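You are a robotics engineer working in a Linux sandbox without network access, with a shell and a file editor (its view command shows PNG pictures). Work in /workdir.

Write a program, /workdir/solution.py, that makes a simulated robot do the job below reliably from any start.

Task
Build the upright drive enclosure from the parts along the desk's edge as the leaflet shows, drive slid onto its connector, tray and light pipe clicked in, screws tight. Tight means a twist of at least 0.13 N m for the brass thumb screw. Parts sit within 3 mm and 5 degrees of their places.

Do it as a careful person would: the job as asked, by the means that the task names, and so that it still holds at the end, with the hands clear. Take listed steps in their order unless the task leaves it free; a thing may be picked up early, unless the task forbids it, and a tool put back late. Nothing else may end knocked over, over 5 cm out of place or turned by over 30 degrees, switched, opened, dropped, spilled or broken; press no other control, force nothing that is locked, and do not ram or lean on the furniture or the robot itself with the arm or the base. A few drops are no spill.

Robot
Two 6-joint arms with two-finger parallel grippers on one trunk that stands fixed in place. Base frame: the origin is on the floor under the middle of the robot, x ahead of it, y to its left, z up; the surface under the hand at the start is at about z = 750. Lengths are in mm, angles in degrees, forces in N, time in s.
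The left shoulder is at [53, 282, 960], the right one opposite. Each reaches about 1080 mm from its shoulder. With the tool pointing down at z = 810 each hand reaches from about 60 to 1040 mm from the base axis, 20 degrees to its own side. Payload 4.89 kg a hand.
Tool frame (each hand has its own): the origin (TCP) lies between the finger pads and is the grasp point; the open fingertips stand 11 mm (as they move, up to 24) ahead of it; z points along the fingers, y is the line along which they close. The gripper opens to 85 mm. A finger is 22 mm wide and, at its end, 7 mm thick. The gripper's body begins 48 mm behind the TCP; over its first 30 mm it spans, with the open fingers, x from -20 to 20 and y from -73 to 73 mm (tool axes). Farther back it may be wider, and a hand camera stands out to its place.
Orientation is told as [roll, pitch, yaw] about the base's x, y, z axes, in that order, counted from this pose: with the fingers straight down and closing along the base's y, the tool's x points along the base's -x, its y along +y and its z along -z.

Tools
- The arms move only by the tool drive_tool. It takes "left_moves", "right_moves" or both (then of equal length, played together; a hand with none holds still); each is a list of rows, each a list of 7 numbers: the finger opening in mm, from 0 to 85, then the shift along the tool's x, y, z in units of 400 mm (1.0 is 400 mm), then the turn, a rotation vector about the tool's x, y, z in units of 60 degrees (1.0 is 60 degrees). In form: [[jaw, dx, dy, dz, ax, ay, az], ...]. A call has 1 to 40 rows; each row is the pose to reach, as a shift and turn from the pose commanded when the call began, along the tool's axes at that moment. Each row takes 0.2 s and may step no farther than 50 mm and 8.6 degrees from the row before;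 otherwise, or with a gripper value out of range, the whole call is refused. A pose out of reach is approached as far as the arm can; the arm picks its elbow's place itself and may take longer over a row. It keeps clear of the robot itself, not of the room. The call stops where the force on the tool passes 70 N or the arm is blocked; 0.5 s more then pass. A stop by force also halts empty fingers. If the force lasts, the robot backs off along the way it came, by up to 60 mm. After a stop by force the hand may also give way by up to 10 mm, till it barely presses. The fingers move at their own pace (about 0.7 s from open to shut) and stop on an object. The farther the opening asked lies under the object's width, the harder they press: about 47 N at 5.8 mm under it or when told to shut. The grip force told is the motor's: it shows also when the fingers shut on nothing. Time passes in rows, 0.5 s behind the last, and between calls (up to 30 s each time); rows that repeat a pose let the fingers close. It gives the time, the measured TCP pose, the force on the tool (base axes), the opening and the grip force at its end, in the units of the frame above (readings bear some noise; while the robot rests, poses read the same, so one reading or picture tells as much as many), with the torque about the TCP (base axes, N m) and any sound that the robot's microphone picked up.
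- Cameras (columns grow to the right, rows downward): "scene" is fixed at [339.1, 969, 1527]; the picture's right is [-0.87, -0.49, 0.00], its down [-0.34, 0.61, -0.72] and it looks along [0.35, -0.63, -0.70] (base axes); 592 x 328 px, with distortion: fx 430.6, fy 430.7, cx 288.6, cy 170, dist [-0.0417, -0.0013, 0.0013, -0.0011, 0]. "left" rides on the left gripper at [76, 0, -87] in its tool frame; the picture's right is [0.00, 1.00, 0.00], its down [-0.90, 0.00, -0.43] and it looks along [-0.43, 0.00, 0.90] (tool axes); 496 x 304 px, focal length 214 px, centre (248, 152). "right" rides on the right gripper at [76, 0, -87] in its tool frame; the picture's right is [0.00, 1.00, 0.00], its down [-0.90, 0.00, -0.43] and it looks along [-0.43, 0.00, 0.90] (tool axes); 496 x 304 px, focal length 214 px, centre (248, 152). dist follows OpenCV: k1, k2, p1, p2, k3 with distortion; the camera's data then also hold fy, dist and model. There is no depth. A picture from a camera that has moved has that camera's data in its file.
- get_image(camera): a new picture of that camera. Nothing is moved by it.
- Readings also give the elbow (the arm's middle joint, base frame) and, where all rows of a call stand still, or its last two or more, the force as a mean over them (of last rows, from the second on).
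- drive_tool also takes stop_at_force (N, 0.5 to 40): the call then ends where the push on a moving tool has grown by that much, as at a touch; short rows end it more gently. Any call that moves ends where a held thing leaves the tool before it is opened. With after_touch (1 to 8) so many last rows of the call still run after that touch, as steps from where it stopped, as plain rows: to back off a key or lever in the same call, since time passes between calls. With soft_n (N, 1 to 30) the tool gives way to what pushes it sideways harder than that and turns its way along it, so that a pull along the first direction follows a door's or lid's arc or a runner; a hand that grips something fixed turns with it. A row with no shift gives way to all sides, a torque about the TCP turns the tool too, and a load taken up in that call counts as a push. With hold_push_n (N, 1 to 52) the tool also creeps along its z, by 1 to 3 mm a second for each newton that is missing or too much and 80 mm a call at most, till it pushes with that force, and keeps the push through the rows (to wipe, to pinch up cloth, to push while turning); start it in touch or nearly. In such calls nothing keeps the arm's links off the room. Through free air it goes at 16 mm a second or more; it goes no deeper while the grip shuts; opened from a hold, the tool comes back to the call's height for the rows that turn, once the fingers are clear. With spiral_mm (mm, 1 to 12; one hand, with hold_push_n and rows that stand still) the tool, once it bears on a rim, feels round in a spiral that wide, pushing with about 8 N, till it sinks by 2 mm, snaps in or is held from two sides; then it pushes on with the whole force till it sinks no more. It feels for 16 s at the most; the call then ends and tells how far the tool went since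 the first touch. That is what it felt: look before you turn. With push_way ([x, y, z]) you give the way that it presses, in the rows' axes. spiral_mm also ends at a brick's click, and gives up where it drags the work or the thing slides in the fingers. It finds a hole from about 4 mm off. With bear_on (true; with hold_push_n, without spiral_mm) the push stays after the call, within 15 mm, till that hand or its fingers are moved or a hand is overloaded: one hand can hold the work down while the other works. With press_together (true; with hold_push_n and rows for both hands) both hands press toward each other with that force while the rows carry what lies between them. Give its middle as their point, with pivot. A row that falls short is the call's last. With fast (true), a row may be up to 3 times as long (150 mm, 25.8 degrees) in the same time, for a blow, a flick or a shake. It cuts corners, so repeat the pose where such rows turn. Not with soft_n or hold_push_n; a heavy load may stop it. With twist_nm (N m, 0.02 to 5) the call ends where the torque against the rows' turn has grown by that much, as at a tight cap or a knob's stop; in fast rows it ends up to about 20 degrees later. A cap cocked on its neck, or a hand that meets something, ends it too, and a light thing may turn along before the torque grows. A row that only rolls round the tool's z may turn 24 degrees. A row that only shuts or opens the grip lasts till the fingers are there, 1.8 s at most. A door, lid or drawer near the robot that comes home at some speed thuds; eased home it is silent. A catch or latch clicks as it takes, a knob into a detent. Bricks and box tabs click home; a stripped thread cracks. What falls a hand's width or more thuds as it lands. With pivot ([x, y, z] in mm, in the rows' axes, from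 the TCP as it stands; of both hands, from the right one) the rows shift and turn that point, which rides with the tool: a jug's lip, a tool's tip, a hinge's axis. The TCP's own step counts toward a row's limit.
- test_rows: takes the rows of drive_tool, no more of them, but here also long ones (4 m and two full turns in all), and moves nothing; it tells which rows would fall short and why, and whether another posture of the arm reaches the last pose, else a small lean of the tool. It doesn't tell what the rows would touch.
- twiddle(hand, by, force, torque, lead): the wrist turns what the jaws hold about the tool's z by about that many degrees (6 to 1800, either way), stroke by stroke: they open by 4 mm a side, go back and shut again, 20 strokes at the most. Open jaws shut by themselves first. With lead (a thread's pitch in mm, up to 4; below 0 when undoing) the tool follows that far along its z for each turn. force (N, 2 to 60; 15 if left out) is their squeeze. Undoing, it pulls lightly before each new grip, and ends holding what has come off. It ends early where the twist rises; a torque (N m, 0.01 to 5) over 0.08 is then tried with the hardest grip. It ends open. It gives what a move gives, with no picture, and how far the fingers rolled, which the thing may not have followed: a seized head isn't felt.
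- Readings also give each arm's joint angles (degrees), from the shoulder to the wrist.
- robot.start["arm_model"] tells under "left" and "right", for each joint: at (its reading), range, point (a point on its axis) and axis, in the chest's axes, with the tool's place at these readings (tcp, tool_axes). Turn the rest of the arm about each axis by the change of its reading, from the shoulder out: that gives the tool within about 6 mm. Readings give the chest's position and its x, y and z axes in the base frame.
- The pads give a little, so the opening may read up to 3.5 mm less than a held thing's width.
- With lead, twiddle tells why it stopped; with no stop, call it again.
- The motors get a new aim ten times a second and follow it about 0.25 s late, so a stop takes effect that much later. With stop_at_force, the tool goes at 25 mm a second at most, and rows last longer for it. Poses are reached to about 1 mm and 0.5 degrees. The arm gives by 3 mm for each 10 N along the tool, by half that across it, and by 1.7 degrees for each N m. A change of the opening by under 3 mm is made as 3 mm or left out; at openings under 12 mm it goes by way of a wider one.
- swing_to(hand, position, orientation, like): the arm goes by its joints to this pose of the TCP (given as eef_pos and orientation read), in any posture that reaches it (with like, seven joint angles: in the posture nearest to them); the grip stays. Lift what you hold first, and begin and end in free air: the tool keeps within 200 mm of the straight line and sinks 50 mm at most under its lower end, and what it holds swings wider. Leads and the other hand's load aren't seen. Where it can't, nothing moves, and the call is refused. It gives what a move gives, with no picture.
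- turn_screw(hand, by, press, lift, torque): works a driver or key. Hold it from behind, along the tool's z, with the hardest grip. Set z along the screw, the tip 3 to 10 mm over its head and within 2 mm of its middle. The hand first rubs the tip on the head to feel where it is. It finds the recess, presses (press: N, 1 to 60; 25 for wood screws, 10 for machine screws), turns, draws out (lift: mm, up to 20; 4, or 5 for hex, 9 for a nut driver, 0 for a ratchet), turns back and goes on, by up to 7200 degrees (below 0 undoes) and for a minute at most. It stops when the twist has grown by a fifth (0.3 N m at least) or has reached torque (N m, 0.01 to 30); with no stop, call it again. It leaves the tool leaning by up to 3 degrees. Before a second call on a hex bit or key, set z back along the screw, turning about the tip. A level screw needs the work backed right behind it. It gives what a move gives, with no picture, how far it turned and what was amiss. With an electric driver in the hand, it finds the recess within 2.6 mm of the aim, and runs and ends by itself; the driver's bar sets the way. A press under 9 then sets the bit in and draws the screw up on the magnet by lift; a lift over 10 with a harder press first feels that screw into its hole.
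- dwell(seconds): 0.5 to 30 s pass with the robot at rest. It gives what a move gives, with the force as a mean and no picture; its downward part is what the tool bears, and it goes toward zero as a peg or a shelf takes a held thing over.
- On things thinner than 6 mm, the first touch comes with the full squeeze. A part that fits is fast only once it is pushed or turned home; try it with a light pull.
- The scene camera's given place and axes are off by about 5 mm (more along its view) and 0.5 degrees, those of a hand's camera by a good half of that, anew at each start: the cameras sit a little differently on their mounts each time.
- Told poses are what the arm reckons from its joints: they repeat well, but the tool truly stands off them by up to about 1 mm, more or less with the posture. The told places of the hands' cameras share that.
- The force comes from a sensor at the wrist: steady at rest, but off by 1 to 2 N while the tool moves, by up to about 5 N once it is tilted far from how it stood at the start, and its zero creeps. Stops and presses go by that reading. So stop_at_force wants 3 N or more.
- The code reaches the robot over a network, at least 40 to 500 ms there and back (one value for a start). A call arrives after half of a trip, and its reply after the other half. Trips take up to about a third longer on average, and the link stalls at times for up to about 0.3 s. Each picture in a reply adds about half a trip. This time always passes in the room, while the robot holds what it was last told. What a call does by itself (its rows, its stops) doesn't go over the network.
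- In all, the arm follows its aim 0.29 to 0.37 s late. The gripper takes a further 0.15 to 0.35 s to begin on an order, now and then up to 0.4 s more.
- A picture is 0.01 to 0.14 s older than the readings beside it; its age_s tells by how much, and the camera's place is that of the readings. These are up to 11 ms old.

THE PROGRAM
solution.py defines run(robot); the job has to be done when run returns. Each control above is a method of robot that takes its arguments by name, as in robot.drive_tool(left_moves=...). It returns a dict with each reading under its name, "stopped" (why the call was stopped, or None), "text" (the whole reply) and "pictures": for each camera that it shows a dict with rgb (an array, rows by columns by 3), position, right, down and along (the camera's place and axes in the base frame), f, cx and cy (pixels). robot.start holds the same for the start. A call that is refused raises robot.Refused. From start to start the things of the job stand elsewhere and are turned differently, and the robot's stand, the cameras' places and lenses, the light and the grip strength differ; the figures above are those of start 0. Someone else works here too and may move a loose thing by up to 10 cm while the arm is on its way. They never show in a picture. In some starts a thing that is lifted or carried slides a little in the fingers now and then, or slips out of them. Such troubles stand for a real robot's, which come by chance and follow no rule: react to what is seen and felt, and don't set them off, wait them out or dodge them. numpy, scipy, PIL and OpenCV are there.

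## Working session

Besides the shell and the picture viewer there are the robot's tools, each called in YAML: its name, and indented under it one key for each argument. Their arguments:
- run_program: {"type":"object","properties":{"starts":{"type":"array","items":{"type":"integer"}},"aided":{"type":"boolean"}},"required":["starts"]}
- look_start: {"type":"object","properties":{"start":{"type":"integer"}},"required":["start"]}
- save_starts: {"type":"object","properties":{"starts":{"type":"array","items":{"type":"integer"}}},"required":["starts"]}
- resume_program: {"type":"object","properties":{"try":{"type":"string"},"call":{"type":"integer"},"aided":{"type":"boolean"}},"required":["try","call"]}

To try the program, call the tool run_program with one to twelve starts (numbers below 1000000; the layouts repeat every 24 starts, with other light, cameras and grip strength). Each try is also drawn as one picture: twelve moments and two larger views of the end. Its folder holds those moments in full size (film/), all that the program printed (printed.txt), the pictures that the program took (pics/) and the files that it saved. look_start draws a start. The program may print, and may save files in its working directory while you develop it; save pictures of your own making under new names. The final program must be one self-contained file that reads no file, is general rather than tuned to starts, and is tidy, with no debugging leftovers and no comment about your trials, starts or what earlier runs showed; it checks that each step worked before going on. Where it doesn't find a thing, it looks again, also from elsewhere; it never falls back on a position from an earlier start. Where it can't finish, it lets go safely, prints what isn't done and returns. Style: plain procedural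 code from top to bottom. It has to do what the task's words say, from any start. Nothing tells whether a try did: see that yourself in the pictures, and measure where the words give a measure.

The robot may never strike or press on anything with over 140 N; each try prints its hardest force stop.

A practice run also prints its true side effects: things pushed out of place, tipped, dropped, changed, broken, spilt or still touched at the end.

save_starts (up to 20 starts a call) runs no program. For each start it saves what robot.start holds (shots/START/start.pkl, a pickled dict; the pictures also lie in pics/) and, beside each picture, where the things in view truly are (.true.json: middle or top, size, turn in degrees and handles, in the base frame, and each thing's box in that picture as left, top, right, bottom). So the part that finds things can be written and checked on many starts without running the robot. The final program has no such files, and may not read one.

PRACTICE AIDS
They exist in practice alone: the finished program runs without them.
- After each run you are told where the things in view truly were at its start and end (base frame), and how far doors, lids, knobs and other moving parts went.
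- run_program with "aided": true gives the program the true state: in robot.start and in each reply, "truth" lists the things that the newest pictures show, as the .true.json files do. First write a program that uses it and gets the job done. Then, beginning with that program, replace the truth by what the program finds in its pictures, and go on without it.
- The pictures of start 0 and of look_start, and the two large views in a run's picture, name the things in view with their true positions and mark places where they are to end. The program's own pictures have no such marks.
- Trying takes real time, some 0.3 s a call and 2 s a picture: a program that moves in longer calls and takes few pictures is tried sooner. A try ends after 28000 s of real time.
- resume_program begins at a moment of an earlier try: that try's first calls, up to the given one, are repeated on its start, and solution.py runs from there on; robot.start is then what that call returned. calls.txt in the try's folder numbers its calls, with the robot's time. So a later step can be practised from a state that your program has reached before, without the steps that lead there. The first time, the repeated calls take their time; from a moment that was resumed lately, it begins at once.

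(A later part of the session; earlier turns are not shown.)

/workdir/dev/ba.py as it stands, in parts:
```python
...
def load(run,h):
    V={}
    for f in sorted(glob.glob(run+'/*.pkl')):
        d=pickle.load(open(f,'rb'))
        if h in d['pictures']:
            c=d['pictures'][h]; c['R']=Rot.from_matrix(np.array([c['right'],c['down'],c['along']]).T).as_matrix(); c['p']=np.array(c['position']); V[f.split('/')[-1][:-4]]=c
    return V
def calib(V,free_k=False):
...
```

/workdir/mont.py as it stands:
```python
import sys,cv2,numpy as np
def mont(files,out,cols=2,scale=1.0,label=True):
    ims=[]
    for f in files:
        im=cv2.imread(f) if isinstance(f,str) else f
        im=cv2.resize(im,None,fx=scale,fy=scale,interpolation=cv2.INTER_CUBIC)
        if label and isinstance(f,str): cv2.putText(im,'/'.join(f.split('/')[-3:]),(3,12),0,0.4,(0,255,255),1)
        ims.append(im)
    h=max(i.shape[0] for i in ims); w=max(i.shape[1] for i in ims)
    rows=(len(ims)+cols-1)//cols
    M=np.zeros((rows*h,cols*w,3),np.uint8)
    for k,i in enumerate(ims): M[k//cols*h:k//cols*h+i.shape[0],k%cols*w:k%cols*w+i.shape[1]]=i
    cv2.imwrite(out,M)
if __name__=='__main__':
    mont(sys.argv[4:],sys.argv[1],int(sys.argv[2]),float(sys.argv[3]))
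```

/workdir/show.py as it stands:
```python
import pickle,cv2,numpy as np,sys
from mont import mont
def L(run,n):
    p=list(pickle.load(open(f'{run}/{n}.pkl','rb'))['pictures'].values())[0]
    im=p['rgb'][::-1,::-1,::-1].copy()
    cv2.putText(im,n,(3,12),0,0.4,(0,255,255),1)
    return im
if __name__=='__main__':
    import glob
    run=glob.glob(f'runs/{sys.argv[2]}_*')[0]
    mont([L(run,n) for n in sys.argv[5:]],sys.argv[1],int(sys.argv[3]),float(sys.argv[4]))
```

View /workdir/v/a.png

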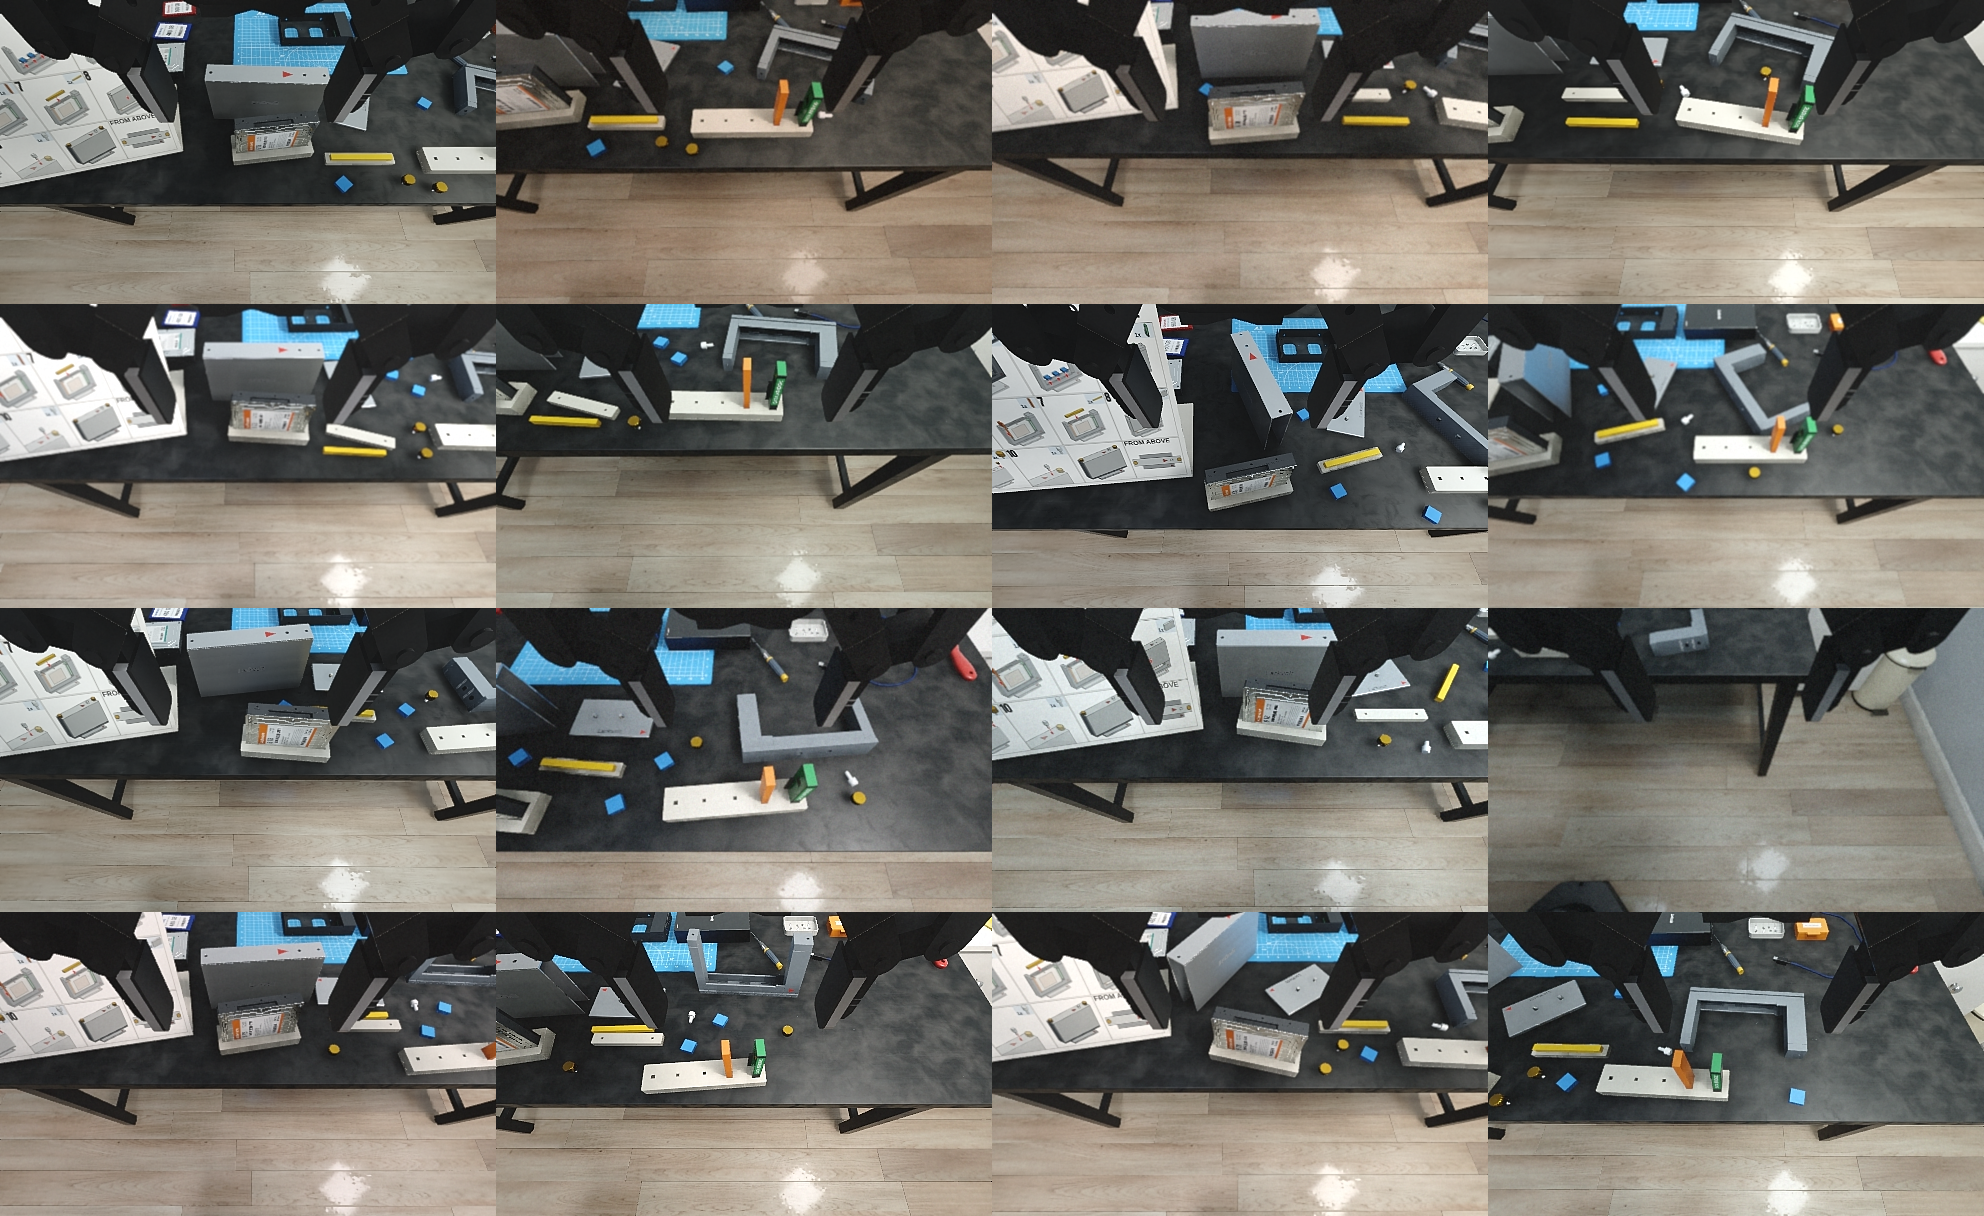

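```bash
cd /workdir; cat > dev/kin0.py <<'E'
import numpy as np, cv2, pickle
from scipy.spatial.transform import Rotation
np.set_printoptions(precision=2, suppress=True, linewidth=200)
def shift(x=0, y=0, z=0):
    T = np.eye(4); T[:3, 3] = x, y, z; return T
def turn(x=0, y=0, z=0):
    T = np.eye(4); T[:3, :3] = cv2.Rodrigues(np.radians([x, y, z]))[0]; return T
def rotvec(T): return Rotation.from_matrix(T[:3, :3]).as_rotvec(degrees=True)
inv = np.linalg.inv
DOWN = turn(y=180)
SIDE = {'left': 1, 'right': -1}
S = {}
def fk(h, q):
    M = np.diag([1, SIDE[h], 1, 1.])
    T = shift(60, 420, 960) @ turn(z=-q[0]) @ turn(y=q[1]) @ shift(z=425) @ turn(y=q[2]) @ shift(z=392) @ turn(y=-q[3]) @ shift(100, -134) @ turn(x=q[4] - 90) @ turn(z=q[5]) @ DOWN @ shift(z=242)
    return M @ T @ M
def ik(h, T):
    M = np.diag([1, SIDE[h], 1, 1.]); T = M @ T @ M
    x, y, z = T[:3, 3] - 242 * T[:3, 2] - (60, 420, 960)
    out = np.sqrt(x * x + y * y - 134 ** 2)
    q0 = np.degrees(np.arctan2(-134, out) - np.arctan2(y, x))
    ph, ps, q5 = Rotation.from_matrix((turn(z=q0) @ T @ DOWN)[:3, :3]).as_euler('YXZ', degrees=True)
    a, b = out - 100 * np.cos(np.radians(ph)), z + 100 * np.sin(np.radians(ph))
    c = (a * a + b * b - 425 ** 2 - 392 ** 2) / (2 * 425 * 392)
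    if abs(c) > 0.995: return None
    q2 = np.arccos(c); q1 = np.arctan2(a, b) - np.arctan2(392 * np.sin(q2), 425 + 392 * c)
    q1, q2 = np.degrees([q1, q2])
    return np.array([q0, q1, q2, q1 + q2 - ph, ps + 90, q5])
def init(robot):
    S.update(robot=robot, last=robot.start, jaw={h: 85 if robot.start[h + '_finger_force'] < 5 else 0 for h in SIDE})
def tool(h):
    r = S['last']; a, b, c = r[h + '_orientation']
    return shift(*r[h + '_eef_pos']) @ turn(z=c) @ turn(y=b) @ turn(x=a) @ DOWN
def play(h, poses, jaw=None, **kw):
    if jaw is not None: S['jaw'][h] = jaw
    for i in range(0, len(poses), 40):
        B = inv(tool(h))
        rows = [[float(v) for v in (S['jaw'][h], *((B @ T)[:3, 3] / 400), *(rotvec(B @ T) / 60))] for T in poses[i:i + 40]]
        r = S['last'] = S['robot'].drive_tool(**{h + '_moves': rows}, **kw)
        if r['stopped']: print('STOP', r['stopped']); break
    return r
def line(h, T, jaw=None, step=30, hold=0, **kw):
    A = tool(h); D = inv(A) @ T; w = rotvec(D)
    n = int(max(1, np.ceil(np.linalg.norm(D[:3, 3]) / step), np.ceil(np.linalg.norm(w) / 7)))
    return play(h, [A @ shift(*D[:3, 3] * k / n) @ turn(*w * k / n) for k in range(1, n + 1)] + [T] * hold, jaw, **kw)
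def swing(h, T, jaw=None):
    a, b = ik(h, tool(h)), ik(h, T)
    if b is None: print('unreachable', T[:3, 3]); return
    n = int(np.ceil(np.abs(b - a) @ [1 / 2.5, 1 / 3, 1 / 4, 1 / 6, 1 / 7, 1 / 7])) + 1
    return play(h, [fk(h, a + (b - a) * k / n) for k in range(1, n + 1)], jaw)
def grip(h, w): return line(h, tool(h), jaw=w, hold=2)
def go(h, T, z=960, jaw=None):
    A = tool(h)
    if A[2, 3] < z - 2: line(h, shift(z=z - A[2, 3]) @ A)
    swing(h, shift(z=max(0, z - T[2, 3])) @ T, jaw)
    return line(h, T)
CAM = shift(76, 0, -87) @ turn(y=-25.5) @ turn(z=90)
def aim(p, az, el, dist):
    return shift(*p) @ turn(z=az) @ turn(y=el - 90) @ DOWN @ turn(z=90) @ shift(z=-dist) @ inv(CAM)
def snap(h, name):
    r = S['robot'].get_image(camera=h); r['last'] = {k: v for k, v in S['last'].items() if k != 'pictures'}
    pickle.dump(r, open(name + '.pkl', 'wb')); return r
def view(h, name, p, az, el, dist, z=940):
    go(h, aim(p, az, el, dist), z); return snap(h, name)
def tell(tag, h):
    r = S['last']
    extra = [l for l in r['text'].split('\n') if not l.startswith(('left_', 'right_', 'chest', 't:')) and 'joints allow' not in l]
    print(tag, r['t'], r[h + '_eef_pos'], r[h + '_orientation'], 'F', r[h + '_force'], r[h + '_torque'], 'w', r[h + '_gripper_width'], r[h + '_finger_force'], *extra)
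def at(x, y, z, yaw=0, tilt=0): return shift(x, y, z) @ turn(z=yaw) @ turn(y=-tilt) @ DOWN
E
cat > dev/t3.py <<'E'
def run(robot):
    init(robot)
    print(ik('right', tool('right')), robot.start['right_joint angles'])
    swing('left', at(500, 400, 1100))
    R = 'right'
    view(R, 'tray_top', [775, -280, 770], 0, 88, 150)
    print(ik('right', tool('right')), S['last']['right_joint angles'], S['last'].keys())
    view(R, 'tray_top2', [775, -288, 770], 0, 80, 260)
    view(R, 'tray_l', [775, -340, 770], -90, 65, 225)
    view(R, 'tray_r', [775, -230, 770], 90, 65, 225)
    view(R, 'tray_fl', [775, -345, 770], -35, 50, 170)
    view(R, 'tray_fr', [775, -230, 770], 35, 50, 170)
    view(R, 'tray_b', [775, -290, 770], 150, 75, 230)
    view(R, 'stand_top', [830, -56, 758], 0, 75, 160)
    view(R, 'stand_2', [845, -56, 758], 70, 60, 170)
    view(R, 'pipe_top', [595, -459, 756], -25, 85, 135)
    view(R, 'pipe_2', [595, -459, 756], 65, 60, 135)
    view(R, 'board_1', [662, -376, 800], -30, 35, 150)
    view(R, 'board_2', [662, -376, 800], 10, 35, 150)
    view(R, 'screw_1', [637, -134, 760], 0, 25, 140)
    view(R, 'screw_2', [637, -134, 760], 0, 85, 150)
    go(R, at(637, -134, 900))
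    for d in [0.2] * 5 + [-0.2] * 7:
        S['last'] = robot.drive_tool(right_moves=[[85, d / 400, d / 400, d / 400, 0, 0, 0]]); tell('fine', R)
    for w in (60, 40, 38, 36, 30, 20, 11, 5, 0):
        grip(R, w); tell(f'jaw {w}', R)
    snap(R, 'closed')
    go(R, at(662, -330, 858), jaw=50); grip(R, 0); tell('wedge', R); snap(R, 'wedge_held')
    go(R, at(600, -60, 1050)); tell('wedge up', R)
    view('left', 'wedge_o', [600, -60, 980], -30, 25, 200, z=1050)
    view('left', 'gripper_o', [600, -60, 1100], -45, 15, 300, z=1050)
    go('left', at(649, 159, 852, 89), jaw=60); grip('left', 0); tell('drive', 'left'); snap('left', 'drive_held')
    go(R, at(662, -330, 859), z=1000); grip(R, 85); line(R, at(662, -330, 1000))
    go('left', at(649, 159, 1020, 89)); tell('drive up', 'left')
    view(R, 'drive_o', [649, 85, 960], 70, 20, 170, z=1000)
    go(R, at(550, -250, 1050))
    go('left', at(649, 159, 853, 89)); grip('left', 60)
    go('left', at(500, 400, 1100), z=1000, jaw=85)
    go(R, at(639, -2, 779, 78), jaw=30); grip(R, 0); tell('rail', R); snap(R, 'rail_held')
    go(R, at(620, -60, 1000, 40)); tell('rail up', R)
    view('left', 'rail_o', [620, -60, 975], -50, 5, 200, z=1000)
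E
cat dev/kin0.py dev/t3.py > solution.py
```

```text
(no output)
```

run_program:
  starts: [19]
  aided: true

```text
start 19: the program crashed; ended at 86 s after 33 calls; force stops 0; side effects: none; picture: runs/007_start19/film.png
truly, at the start (base frame, mm): enclosure stand middle [845.0, -56.0, 758.0], turned 88.0 degrees; damper pad middle [763.0, -87.0, 755.0], turned 142.0 degrees; damper pad middle [845.0, -324.0, 755.0], turned 114.0 degrees; damper pad middle [726.0, -365.0, 755.0], turned -175.0 degrees; bridge board middle [662.0, -376.0, 802.0], turned 0.0 degrees; locking wedge middle [662.0, -330.0, 806.0], turned -90.0 degrees; drive rail middle [639.0, -2.0, 757.0], turned -102.0 degrees; upright sleeve middle [796.0, 155.0, 810.0], turned 133.0 degrees; upright tray middle [775.0, -288.0, 813.0], turned -90.0 degrees; archive drive middle [649.0, 159.0, 805.0], turned -1.0 degrees; brass thumb screw middle [711.0, -244.0, 761.0], turned -50.0 degrees; brass thumb screw middle [637.0, -134.0, 761.0], turned 6.0 degrees; light pipe middle [595.0, -459.0, 756.0], turned 65.0 degrees; archive drive holder middle [649.0, 159.0, 761.0], turned -91.0 degrees; enclosure parts holder middle [662.0, -285.0, 760.0], turned -90.0 degrees; rail holder middle [702.0, -60.0, 755.0], turned -90.0 degrees
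truly, at the end (base frame, mm): enclosure stand middle [846.0, -55.0, 758.0], turned 88.0 degrees; damper pad middle [763.0, -87.0, 755.0], turned 142.0 degrees; damper pad middle [845.0, -324.0, 755.0], turned 114.0 degrees; damper pad middle [703.0, -352.0, 755.0], turned -180.0 degrees; bridge board middle [662.0, -376.0, 802.0], turned 0.0 degrees; locking wedge middle [662.0, -330.0, 806.0], turned -90.0 degrees; drive rail middle [639.0, -2.0, 757.0], turned -102.0 degrees; upright sleeve middle [796.0, 155.0, 810.0], turned 133.0 degrees; upright tray middle [844.0, -293.0, 770.0], turned -121.0 degrees; archive drive middle [649.0, 159.0, 805.0], turned -1.0 degrees; brass thumb screw middle [713.0, -252.0, 760.0], turned -123.0 degrees; brass thumb screw middle [637.0, -134.0, 761.0], turned 6.0 degrees; light pipe middle [595.0, -459.0, 756.0], turned 65.0 degrees; rail holder middle [702.0, -60.0, 755.0], turned -90.0 degrees; enclosure tray middle [1053.0, 3.0, 769.0], turned -89.0 degrees; cutting mat middle [1049.0, 1.0, 751.0], turned -90.0 degrees
[-15.54  12.28  90.97 103.47  90.04 -15.54] [-15.5, 12.3, 0.0, 91.0, 103.4, 90.0, -15.6]
[ 0.39 60.91 43.12 80.22 89.82  0.17] [0.4, 61.0, 0.0, 43.0, 80.1, 89.8, 0.2] dict_keys(['stopped', 'text', 't', 'left_eef_pos', 'left_orientation', 'left_force', 'left_torque', 'left_gripper_width', 'left_finger_force', 'left_joint angles', 'left_elbow', 'right_eef_pos', 'right_orientation', 'right_force', 'right_torque', 'right_gripper_width', 'right_finger_force', 'right_joint angles', 'right_elbow', "right joints allow a turn about the tool's z of", 'chest position', 'chest axes', 'truth', 'pictures'])
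unreachable [847.46 -56.   940.  ]
Traceback (most recent call last):
  File "solution.py", line 84, in run
    view(R, 'stand_2', [845, -56, 758], 70, 60, 170)
    ~~~~^^^^^^^^^^^^^^^^^^^^^^^^^^^^^^^^^^^^^^^^^^^^
  File "solution.py", line 64, in view
    go(h, aim(p, az, el, dist), z); return snap(h, name)
    ~~^^^^^^^^^^^^^^^^^^^^^^^^^^^^
  File "solution.py", line 55, in go
    swing(h, shift(z=max(0, z - T[2, 3])) @ T, jaw)
    ~~~~~^^^^^^^^^^^^^^^^^^^^^^^^^^^^^^^^^^^^^^^^^^
  File "solution.py", line 49, in swing
    n = int(np.ceil(np.abs(b - a) @ [1 / 2.5, 1 / 3, 1 / 4, 1 / 6, 1 / 7, 1 / 7])) + 1
                           ~~^~~
TypeError: unsupported operand type(s) for -: 'float' and 'NoneType'
```

```bash
cd /workdir; python3 show.py v/a.png 007 4 1 tray_top tray_top2 tray_l tray_r tray_fl tray_fr tray_b stand_top
```

```text
(no output)
```

View /workdir/v/a.png

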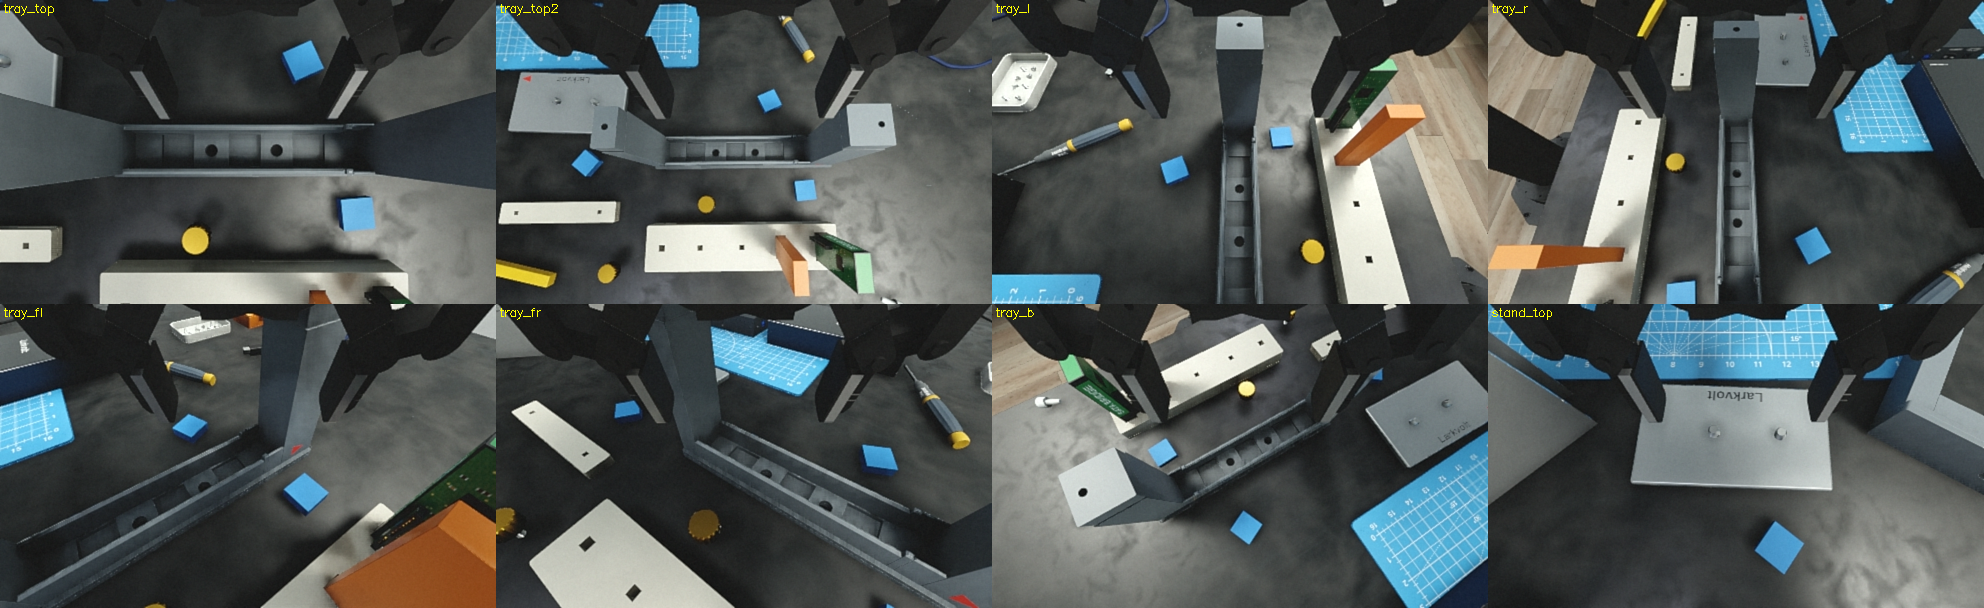

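```bash
cd /workdir; python3 - <<'E'
import re
s=open('dev/t3.py').read()
s='\n'.join(l for l in s.split('\n') if "'tray_" not in l and "'stand_" not in l and 'print(ik' not in l)
open('dev/t3.py','w').write(s)
E
cat dev/kin0.py dev/t3.py > solution.py
cat > dev/ortho.py <<'E'
import sys; sys.path.insert(0,'dev'); sys.path.insert(0,'.')
import ba, numpy as np, cv2, pickle, os
from kin0 import shift,turn,inv
from mont import mont
def views(run,h,skip=()):
    V=ba.load(run,h)
    f=f'v/cal_{run.split("/")[-1]}_{h}.npy'
    if not os.path.exists(f): np.save(f,ba.calib({k:v for k,v in V.items() if k not in skip}))
    x=np.load(f)
    for c in V.values():
        T=np.eye(4); T[:3,:3]=c['R']; T[:3,3]=c['p']; c['T']=T@shift(*x[:3])@turn(*x[3:6])
    return V
def ortho(c,P,u,v,K=8,gain=1.5,grid=10):
    """plane z=0 of frame P, u,v ranges"""
    A=np.array([[1/K,0,u[0]],[0,-1/K,v[1]],[0,0,0],[0,0,1]])
    H=np.array([[213.6,0,247.5,0],[0,213.6,151.5,0],[0,0,1,0]])@inv(c['T'])@P@A
    im=cv2.warpPerspective(c['rgb'][:,:,::-1].copy(),H,(int((u[1]-u[0])*K),int((v[1]-v[0])*K)),flags=cv2.WARP_INVERSE_MAP|cv2.INTER_CUBIC)
    im=np.clip(im*float(gain),0,255).astype(np.uint8)
    for a in range(int(np.ceil(u[0]/grid))*grid,u[1],grid):
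        cv2.putText(im,str(a),(int((a-u[0])*K)-8,10),0,0.35,(0,255,255),1)
        for b in range(int(np.ceil(v[0]/grid))*grid,v[1],grid):
            cv2.drawMarker(im,(int((a-u[0])*K),int((v[1]-b)*K)),(0,255,255),0,4)
            cv2.putText(im,str(b),(0,int((v[1]-b)*K)+4),0,0.35,(0,255,255),1)
    return im
E
python3 - <<'E'
import sys; sys.path.insert(0,'dev')
from ortho import *
V=views('runs/007_start19','right',('stand_top',))
T=shift(775,-288,750)@turn(z=-90)
o=[ortho(V['tray_top'],T@shift(z=14),(-120,120),(-22,22),gain=2),ortho(V['tray_l'],T@shift(z=14),(-120,120),(-22,22),gain=2),ortho(V['tray_r'],T@shift(z=14),(-120,120),(-22,22),gain=2),ortho(V['tray_top2'],T@shift(z=126),(-120,120),(-22,22))]
mont(o,'v/a.png',1,1)
E
```

```text
670 init inl 59
[ 0.03 -0.06 -5.87  0.1   0.03  0.37] 114 0.2952158437200783 sd [0.12 0.11 0.37 0.03 0.04 0.09]
```

View /workdir/v/a.png

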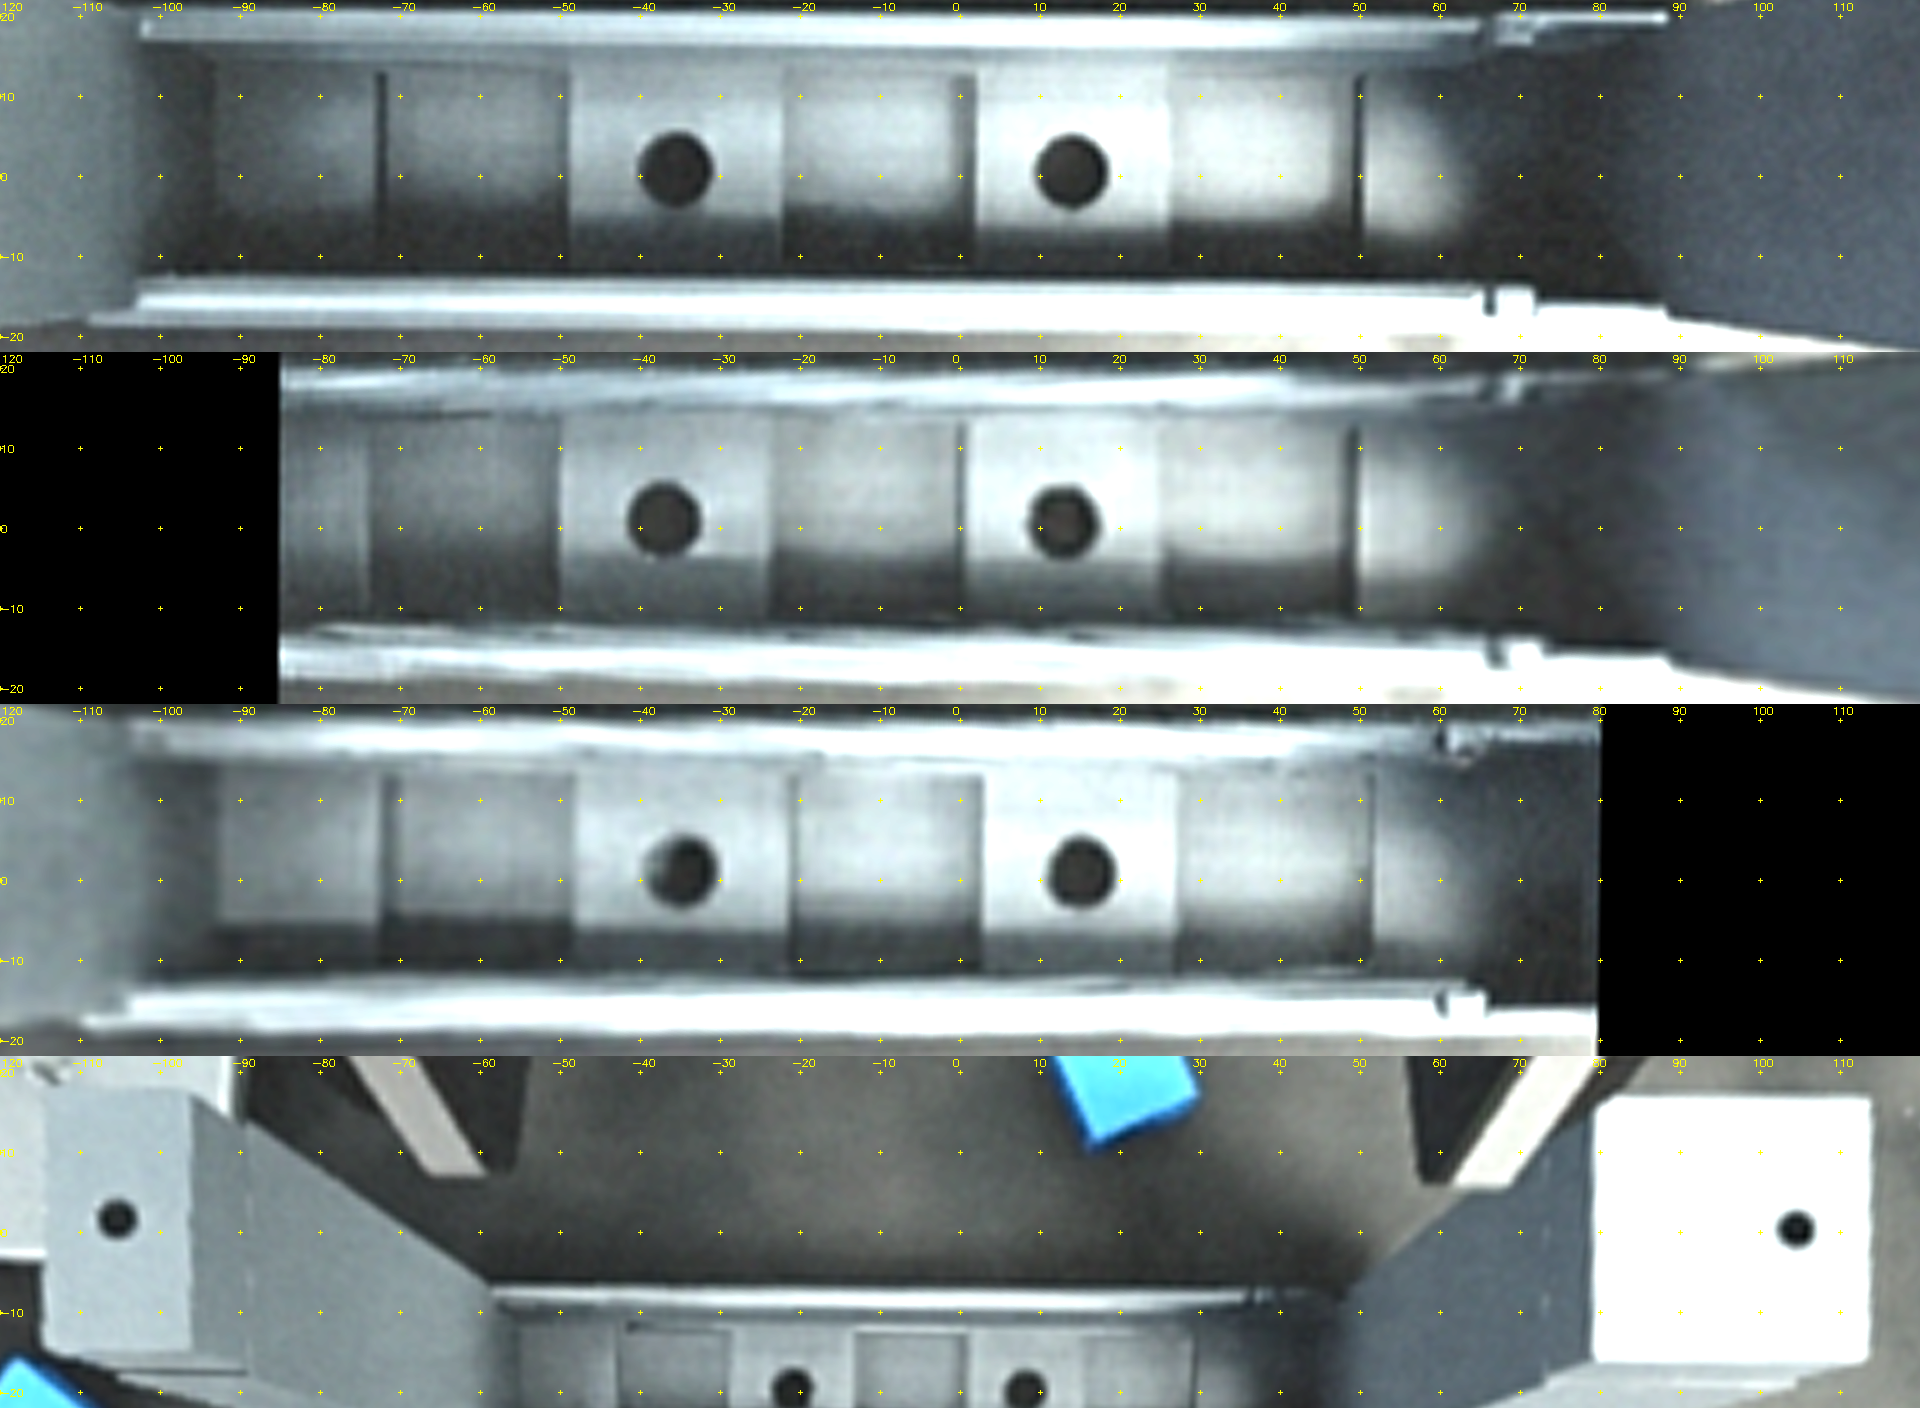

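run_program:
  starts: [19]
  aided: true

```text
start 19: the program ran to its end; ended at 256 s after 101 calls; force stops 0; side effects: enc rail is still touched; picture: runs/008_start19/film.png
truly, at the start (base frame, mm): enclosure stand middle [845.0, -56.0, 758.0], turned 88.0 degrees; damper pad middle [763.0, -87.0, 755.0], turned 142.0 degrees; damper pad middle [845.0, -324.0, 755.0], turned 114.0 degrees; damper pad middle [726.0, -365.0, 755.0], turned -175.0 degrees; bridge board middle [662.0, -376.0, 802.0], turned 0.0 degrees; locking wedge middle [662.0, -330.0, 806.0], turned -90.0 degrees; drive rail middle [639.0, -2.0, 757.0], turned -102.0 degrees; upright sleeve middle [796.0, 155.0, 810.0], turned 133.0 degrees; upright tray middle [775.0, -288.0, 813.0], turned -90.0 degrees; archive drive middle [649.0, 159.0, 805.0], turned -1.0 degrees; brass thumb screw middle [711.0, -244.0, 761.0], turned -50.0 degrees; brass thumb screw middle [637.0, -134.0, 761.0], turned 6.0 degrees; light pipe middle [595.0, -459.0, 756.0], turned 65.0 degrees; archive drive holder middle [649.0, 159.0, 761.0], turned -91.0 degrees; enclosure parts holder middle [662.0, -285.0, 760.0], turned -90.0 degrees; rail holder middle [702.0, -60.0, 755.0], turned -90.0 degrees
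truly, at the end (base frame, mm): enclosure stand middle [845.0, -56.0, 758.0], turned 88.0 degrees; damper pad middle [763.0, -87.0, 755.0], turned 142.0 degrees; damper pad middle [845.0, -324.0, 755.0], turned 114.0 degrees; damper pad middle [726.0, -365.0, 755.0], turned -175.0 degrees; bridge board middle [662.0, -379.0, 802.0], turned 0.0 degrees; locking wedge middle [662.0, -334.0, 806.0], turned -90.0 degrees; drive rail middle [619.0, -62.0, 978.0], turned -140.0 degrees; upright sleeve middle [796.0, 155.0, 810.0], turned 133.0 degrees; upright tray middle [775.0, -288.0, 813.0], turned -90.0 degrees; archive drive middle [649.0, 158.0, 805.0], turned -1.0 degrees; brass thumb screw middle [711.0, -244.0, 761.0], turned -50.0 degrees; brass thumb screw middle [637.0, -134.0, 761.0], turned 6.0 degrees; light pipe middle [595.0, -459.0, 756.0], turned 65.0 degrees; rail holder middle [702.0, -60.0, 755.0], turned -90.0 degrees; archive drive holder middle [648.0, 159.0, 761.0], turned -91.0 degrees; enclosure parts holder middle [662.0, -289.0, 760.0], turned -90.0 degrees
.3, 0.5] [-0.04, -0.05, 0.0] w 85.1 0.0
fine 84.4 [635.8, -133.2, 899.6] [0.3, 0.1, -0.3] F [-0.1, 0.3, 0.7] [-0.04, -0.03, 0.0] w 85.1 0.1
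fine 85.6 [635.8, -133.2, 899.6] [0.3, 0.1, -0.3] F [0.0, 0.1, 0.3] [-0.02, -0.01, 0.0] w 85.1 0.1
fine 86.7 [635.8, -133.2, 899.6] [0.3, 0.1, -0.3] F [0.1, 0.1, 0.3] [-0.02, 0.0, 0.01] w 85.1 0.2
fine 87.8 [635.8, -133.2, 899.6] [0.3, 0.1, -0.3] F [0.0, 0.4, 0.4] [-0.07, -0.02, 0.0] w 85.1 0.2
fine 89.0 [635.8, -133.3, 899.6] [0.3, 0.1, -0.3] F [0.0, 0.2, 0.6] [-0.03, -0.01, 0.01] w 85.1 0.1
fine 90.2 [636.7, -134.2, 900.7] [0.3, 0.1, -0.3] F [0.1, 0.2, 0.2] [-0.04, 0.03, 0.0] w 85.1 0.0
fine 91.3 [636.7, -134.1, 900.6] [0.3, 0.1, -0.3] F [-0.2, 0.5, 0.4] [-0.08, -0.02, 0.0] w 85.1 0.1
fine 92.5 [636.7, -134.1, 900.7] [0.3, 0.1, -0.3] F [-0.3, 0.5, -0.1] [-0.08, -0.03, 0.0] w 85.1 0.1
fine 93.6 [637.2, -134.8, 900.5] [0.3, 0.1, -0.3] F [-0.7, 0.2, 0.0] [-0.04, -0.1, -0.01] w 85.1 0.1
jaw 60 95.7 [637.3, -134.8, 900.5] [0.3, 0.1, -0.3] F [-0.8, 0.2, -0.3] [-0.04, -0.1, -0.01] w 60.5 0.0
jaw 40 97.7 [637.3, -134.8, 900.5] [0.3, 0.1, -0.3] F [-0.5, 0.2, -0.3] [-0.03, -0.07, 0.0] w 40.3 0.0
jaw 38 99.2 [637.2, -134.8, 900.5] [0.3, 0.1, -0.3] F [-0.7, 0.1, -0.4] [-0.03, -0.08, -0.01] w 37.2 0.1
jaw 36 100.8 [637.3, -134.8, 900.5] [0.3, 0.1, -0.3] F [-0.4, 0.2, 0.0] [-0.05, -0.04, 0.0] w 37.2 0.1
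jaw 30 102.8 [637.3, -134.8, 900.5] [0.3, 0.1, -0.3] F [-0.7, 0.4, -0.1] [-0.07, -0.09, -0.01] w 30.5 0.0
jaw 20 104.7 [637.2, -134.8, 900.5] [0.3, 0.1, -0.3] F [-0.8, 0.2, -0.3] [-0.03, -0.09, -0.01] w 20.4 0.1
jaw 11 106.7 [637.3, -134.8, 900.5] [0.3, 0.1, -0.3] F [-0.7, 0.3, -0.3] [-0.05, -0.09, -0.01] w 11.2 0.1
jaw 5 108.6 [637.2, -134.8, 900.5] [0.3, 0.1, -0.3] F [-0.5, 0.3, -0.4] [-0.05, -0.07, -0.01] w 4.5 0.0
jaw 0 110.6 [637.3, -134.8, 900.5] [0.3, 0.1, -0.3] F [-0.5, 0.2, -0.4] [-0.04, -0.06, -0.01] w 0.0 41.1
wedge 120.7 [662.1, -330.4, 857.9] [-0.1, 0.0, 0.0] F [-0.6, 0.5, 0.4] [-0.03, -0.07, 0.02] w 10.9 50.6
wedge up 129.6 [600.1, -60.0, 1050.8] [0.0, 0.1, 0.0] F [-0.2, -0.2, -0.5] [0.03, -0.01, 0.0] w 10.9 50.3
drive 166.5 [648.8, 159.0, 851.9] [0.2, 0.0, 88.9] F [1.1, 0.7, 0.8] [0.02, 0.12, 0.03] w 26.0 50.9
drive up 183.8 [649.4, 158.6, 1019.1] [0.3, 0.0, 88.9] F [0.2, -0.2, -5.9] [0.05, 0.01, -0.01] w 26.0 50.3
rail 235.3 [639.5, -0.8, 779.1] [0.1, -0.4, 78.0] F [-0.2, -0.2, 0.2] [0.02, -0.02, 0.03] w 12.0 51.6
rail up 242.8 [619.8, -60.9, 999.4] [0.3, 0.4, 40.3] F [0.3, 0.7, 0.3] [-0.1, 0.05, -0.01] w 12.0 50.7
```

```bash
cd /workdir; head -5 runs/008_start19/printed.txt; python3 - <<'E'
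from show import *
r='runs/008_start19'
C=lambda n:L(r,n)[40:240,148:348]
mont([C(n) for n in 'pipe_top pipe_2 board_1 board_2 screw_1 wedge_o drive_o rail_o'.split()],'v/a.png',4,2.5)
mont([L(r,n) for n in 'closed wedge_held gripper_o drive_held rail_held wedge_o'.split()],'v/b.png',3,1.3)
E
```

```text
fine 81.0 [636.6, -134.0, 900.7] [0.3, 0.1, -0.3] F [-1.1, 0.0, 0.6] [-0.03, -0.15, 0.0] w 85.1 0.0
fine 82.1 [636.6, -134.0, 900.6] [0.3, 0.1, -0.3] F [-0.6, 0.0, 0.4] [-0.04, -0.09, 0.0] w 85.1 0.1
fine 83.3 [635.8, -133.2, 899.6] [0.3, 0.1, -0.3] F [-0.3, 0.3, 0.5] [-0.04, -0.05, 0.0] w 85.1 0.0
fine 84.4 [635.8, -133.2, 899.6] [0.3, 0.1, -0.3] F [-0.1, 0.3, 0.7] [-0.04, -0.03, 0.0] w 85.1 0.1
fine 85.6 [635.8, -133.2, 899.6] [0.3, 0.1, -0.3] F [0.0, 0.1, 0.3] [-0.02, -0.01, 0.0] w 85.1 0.1
```

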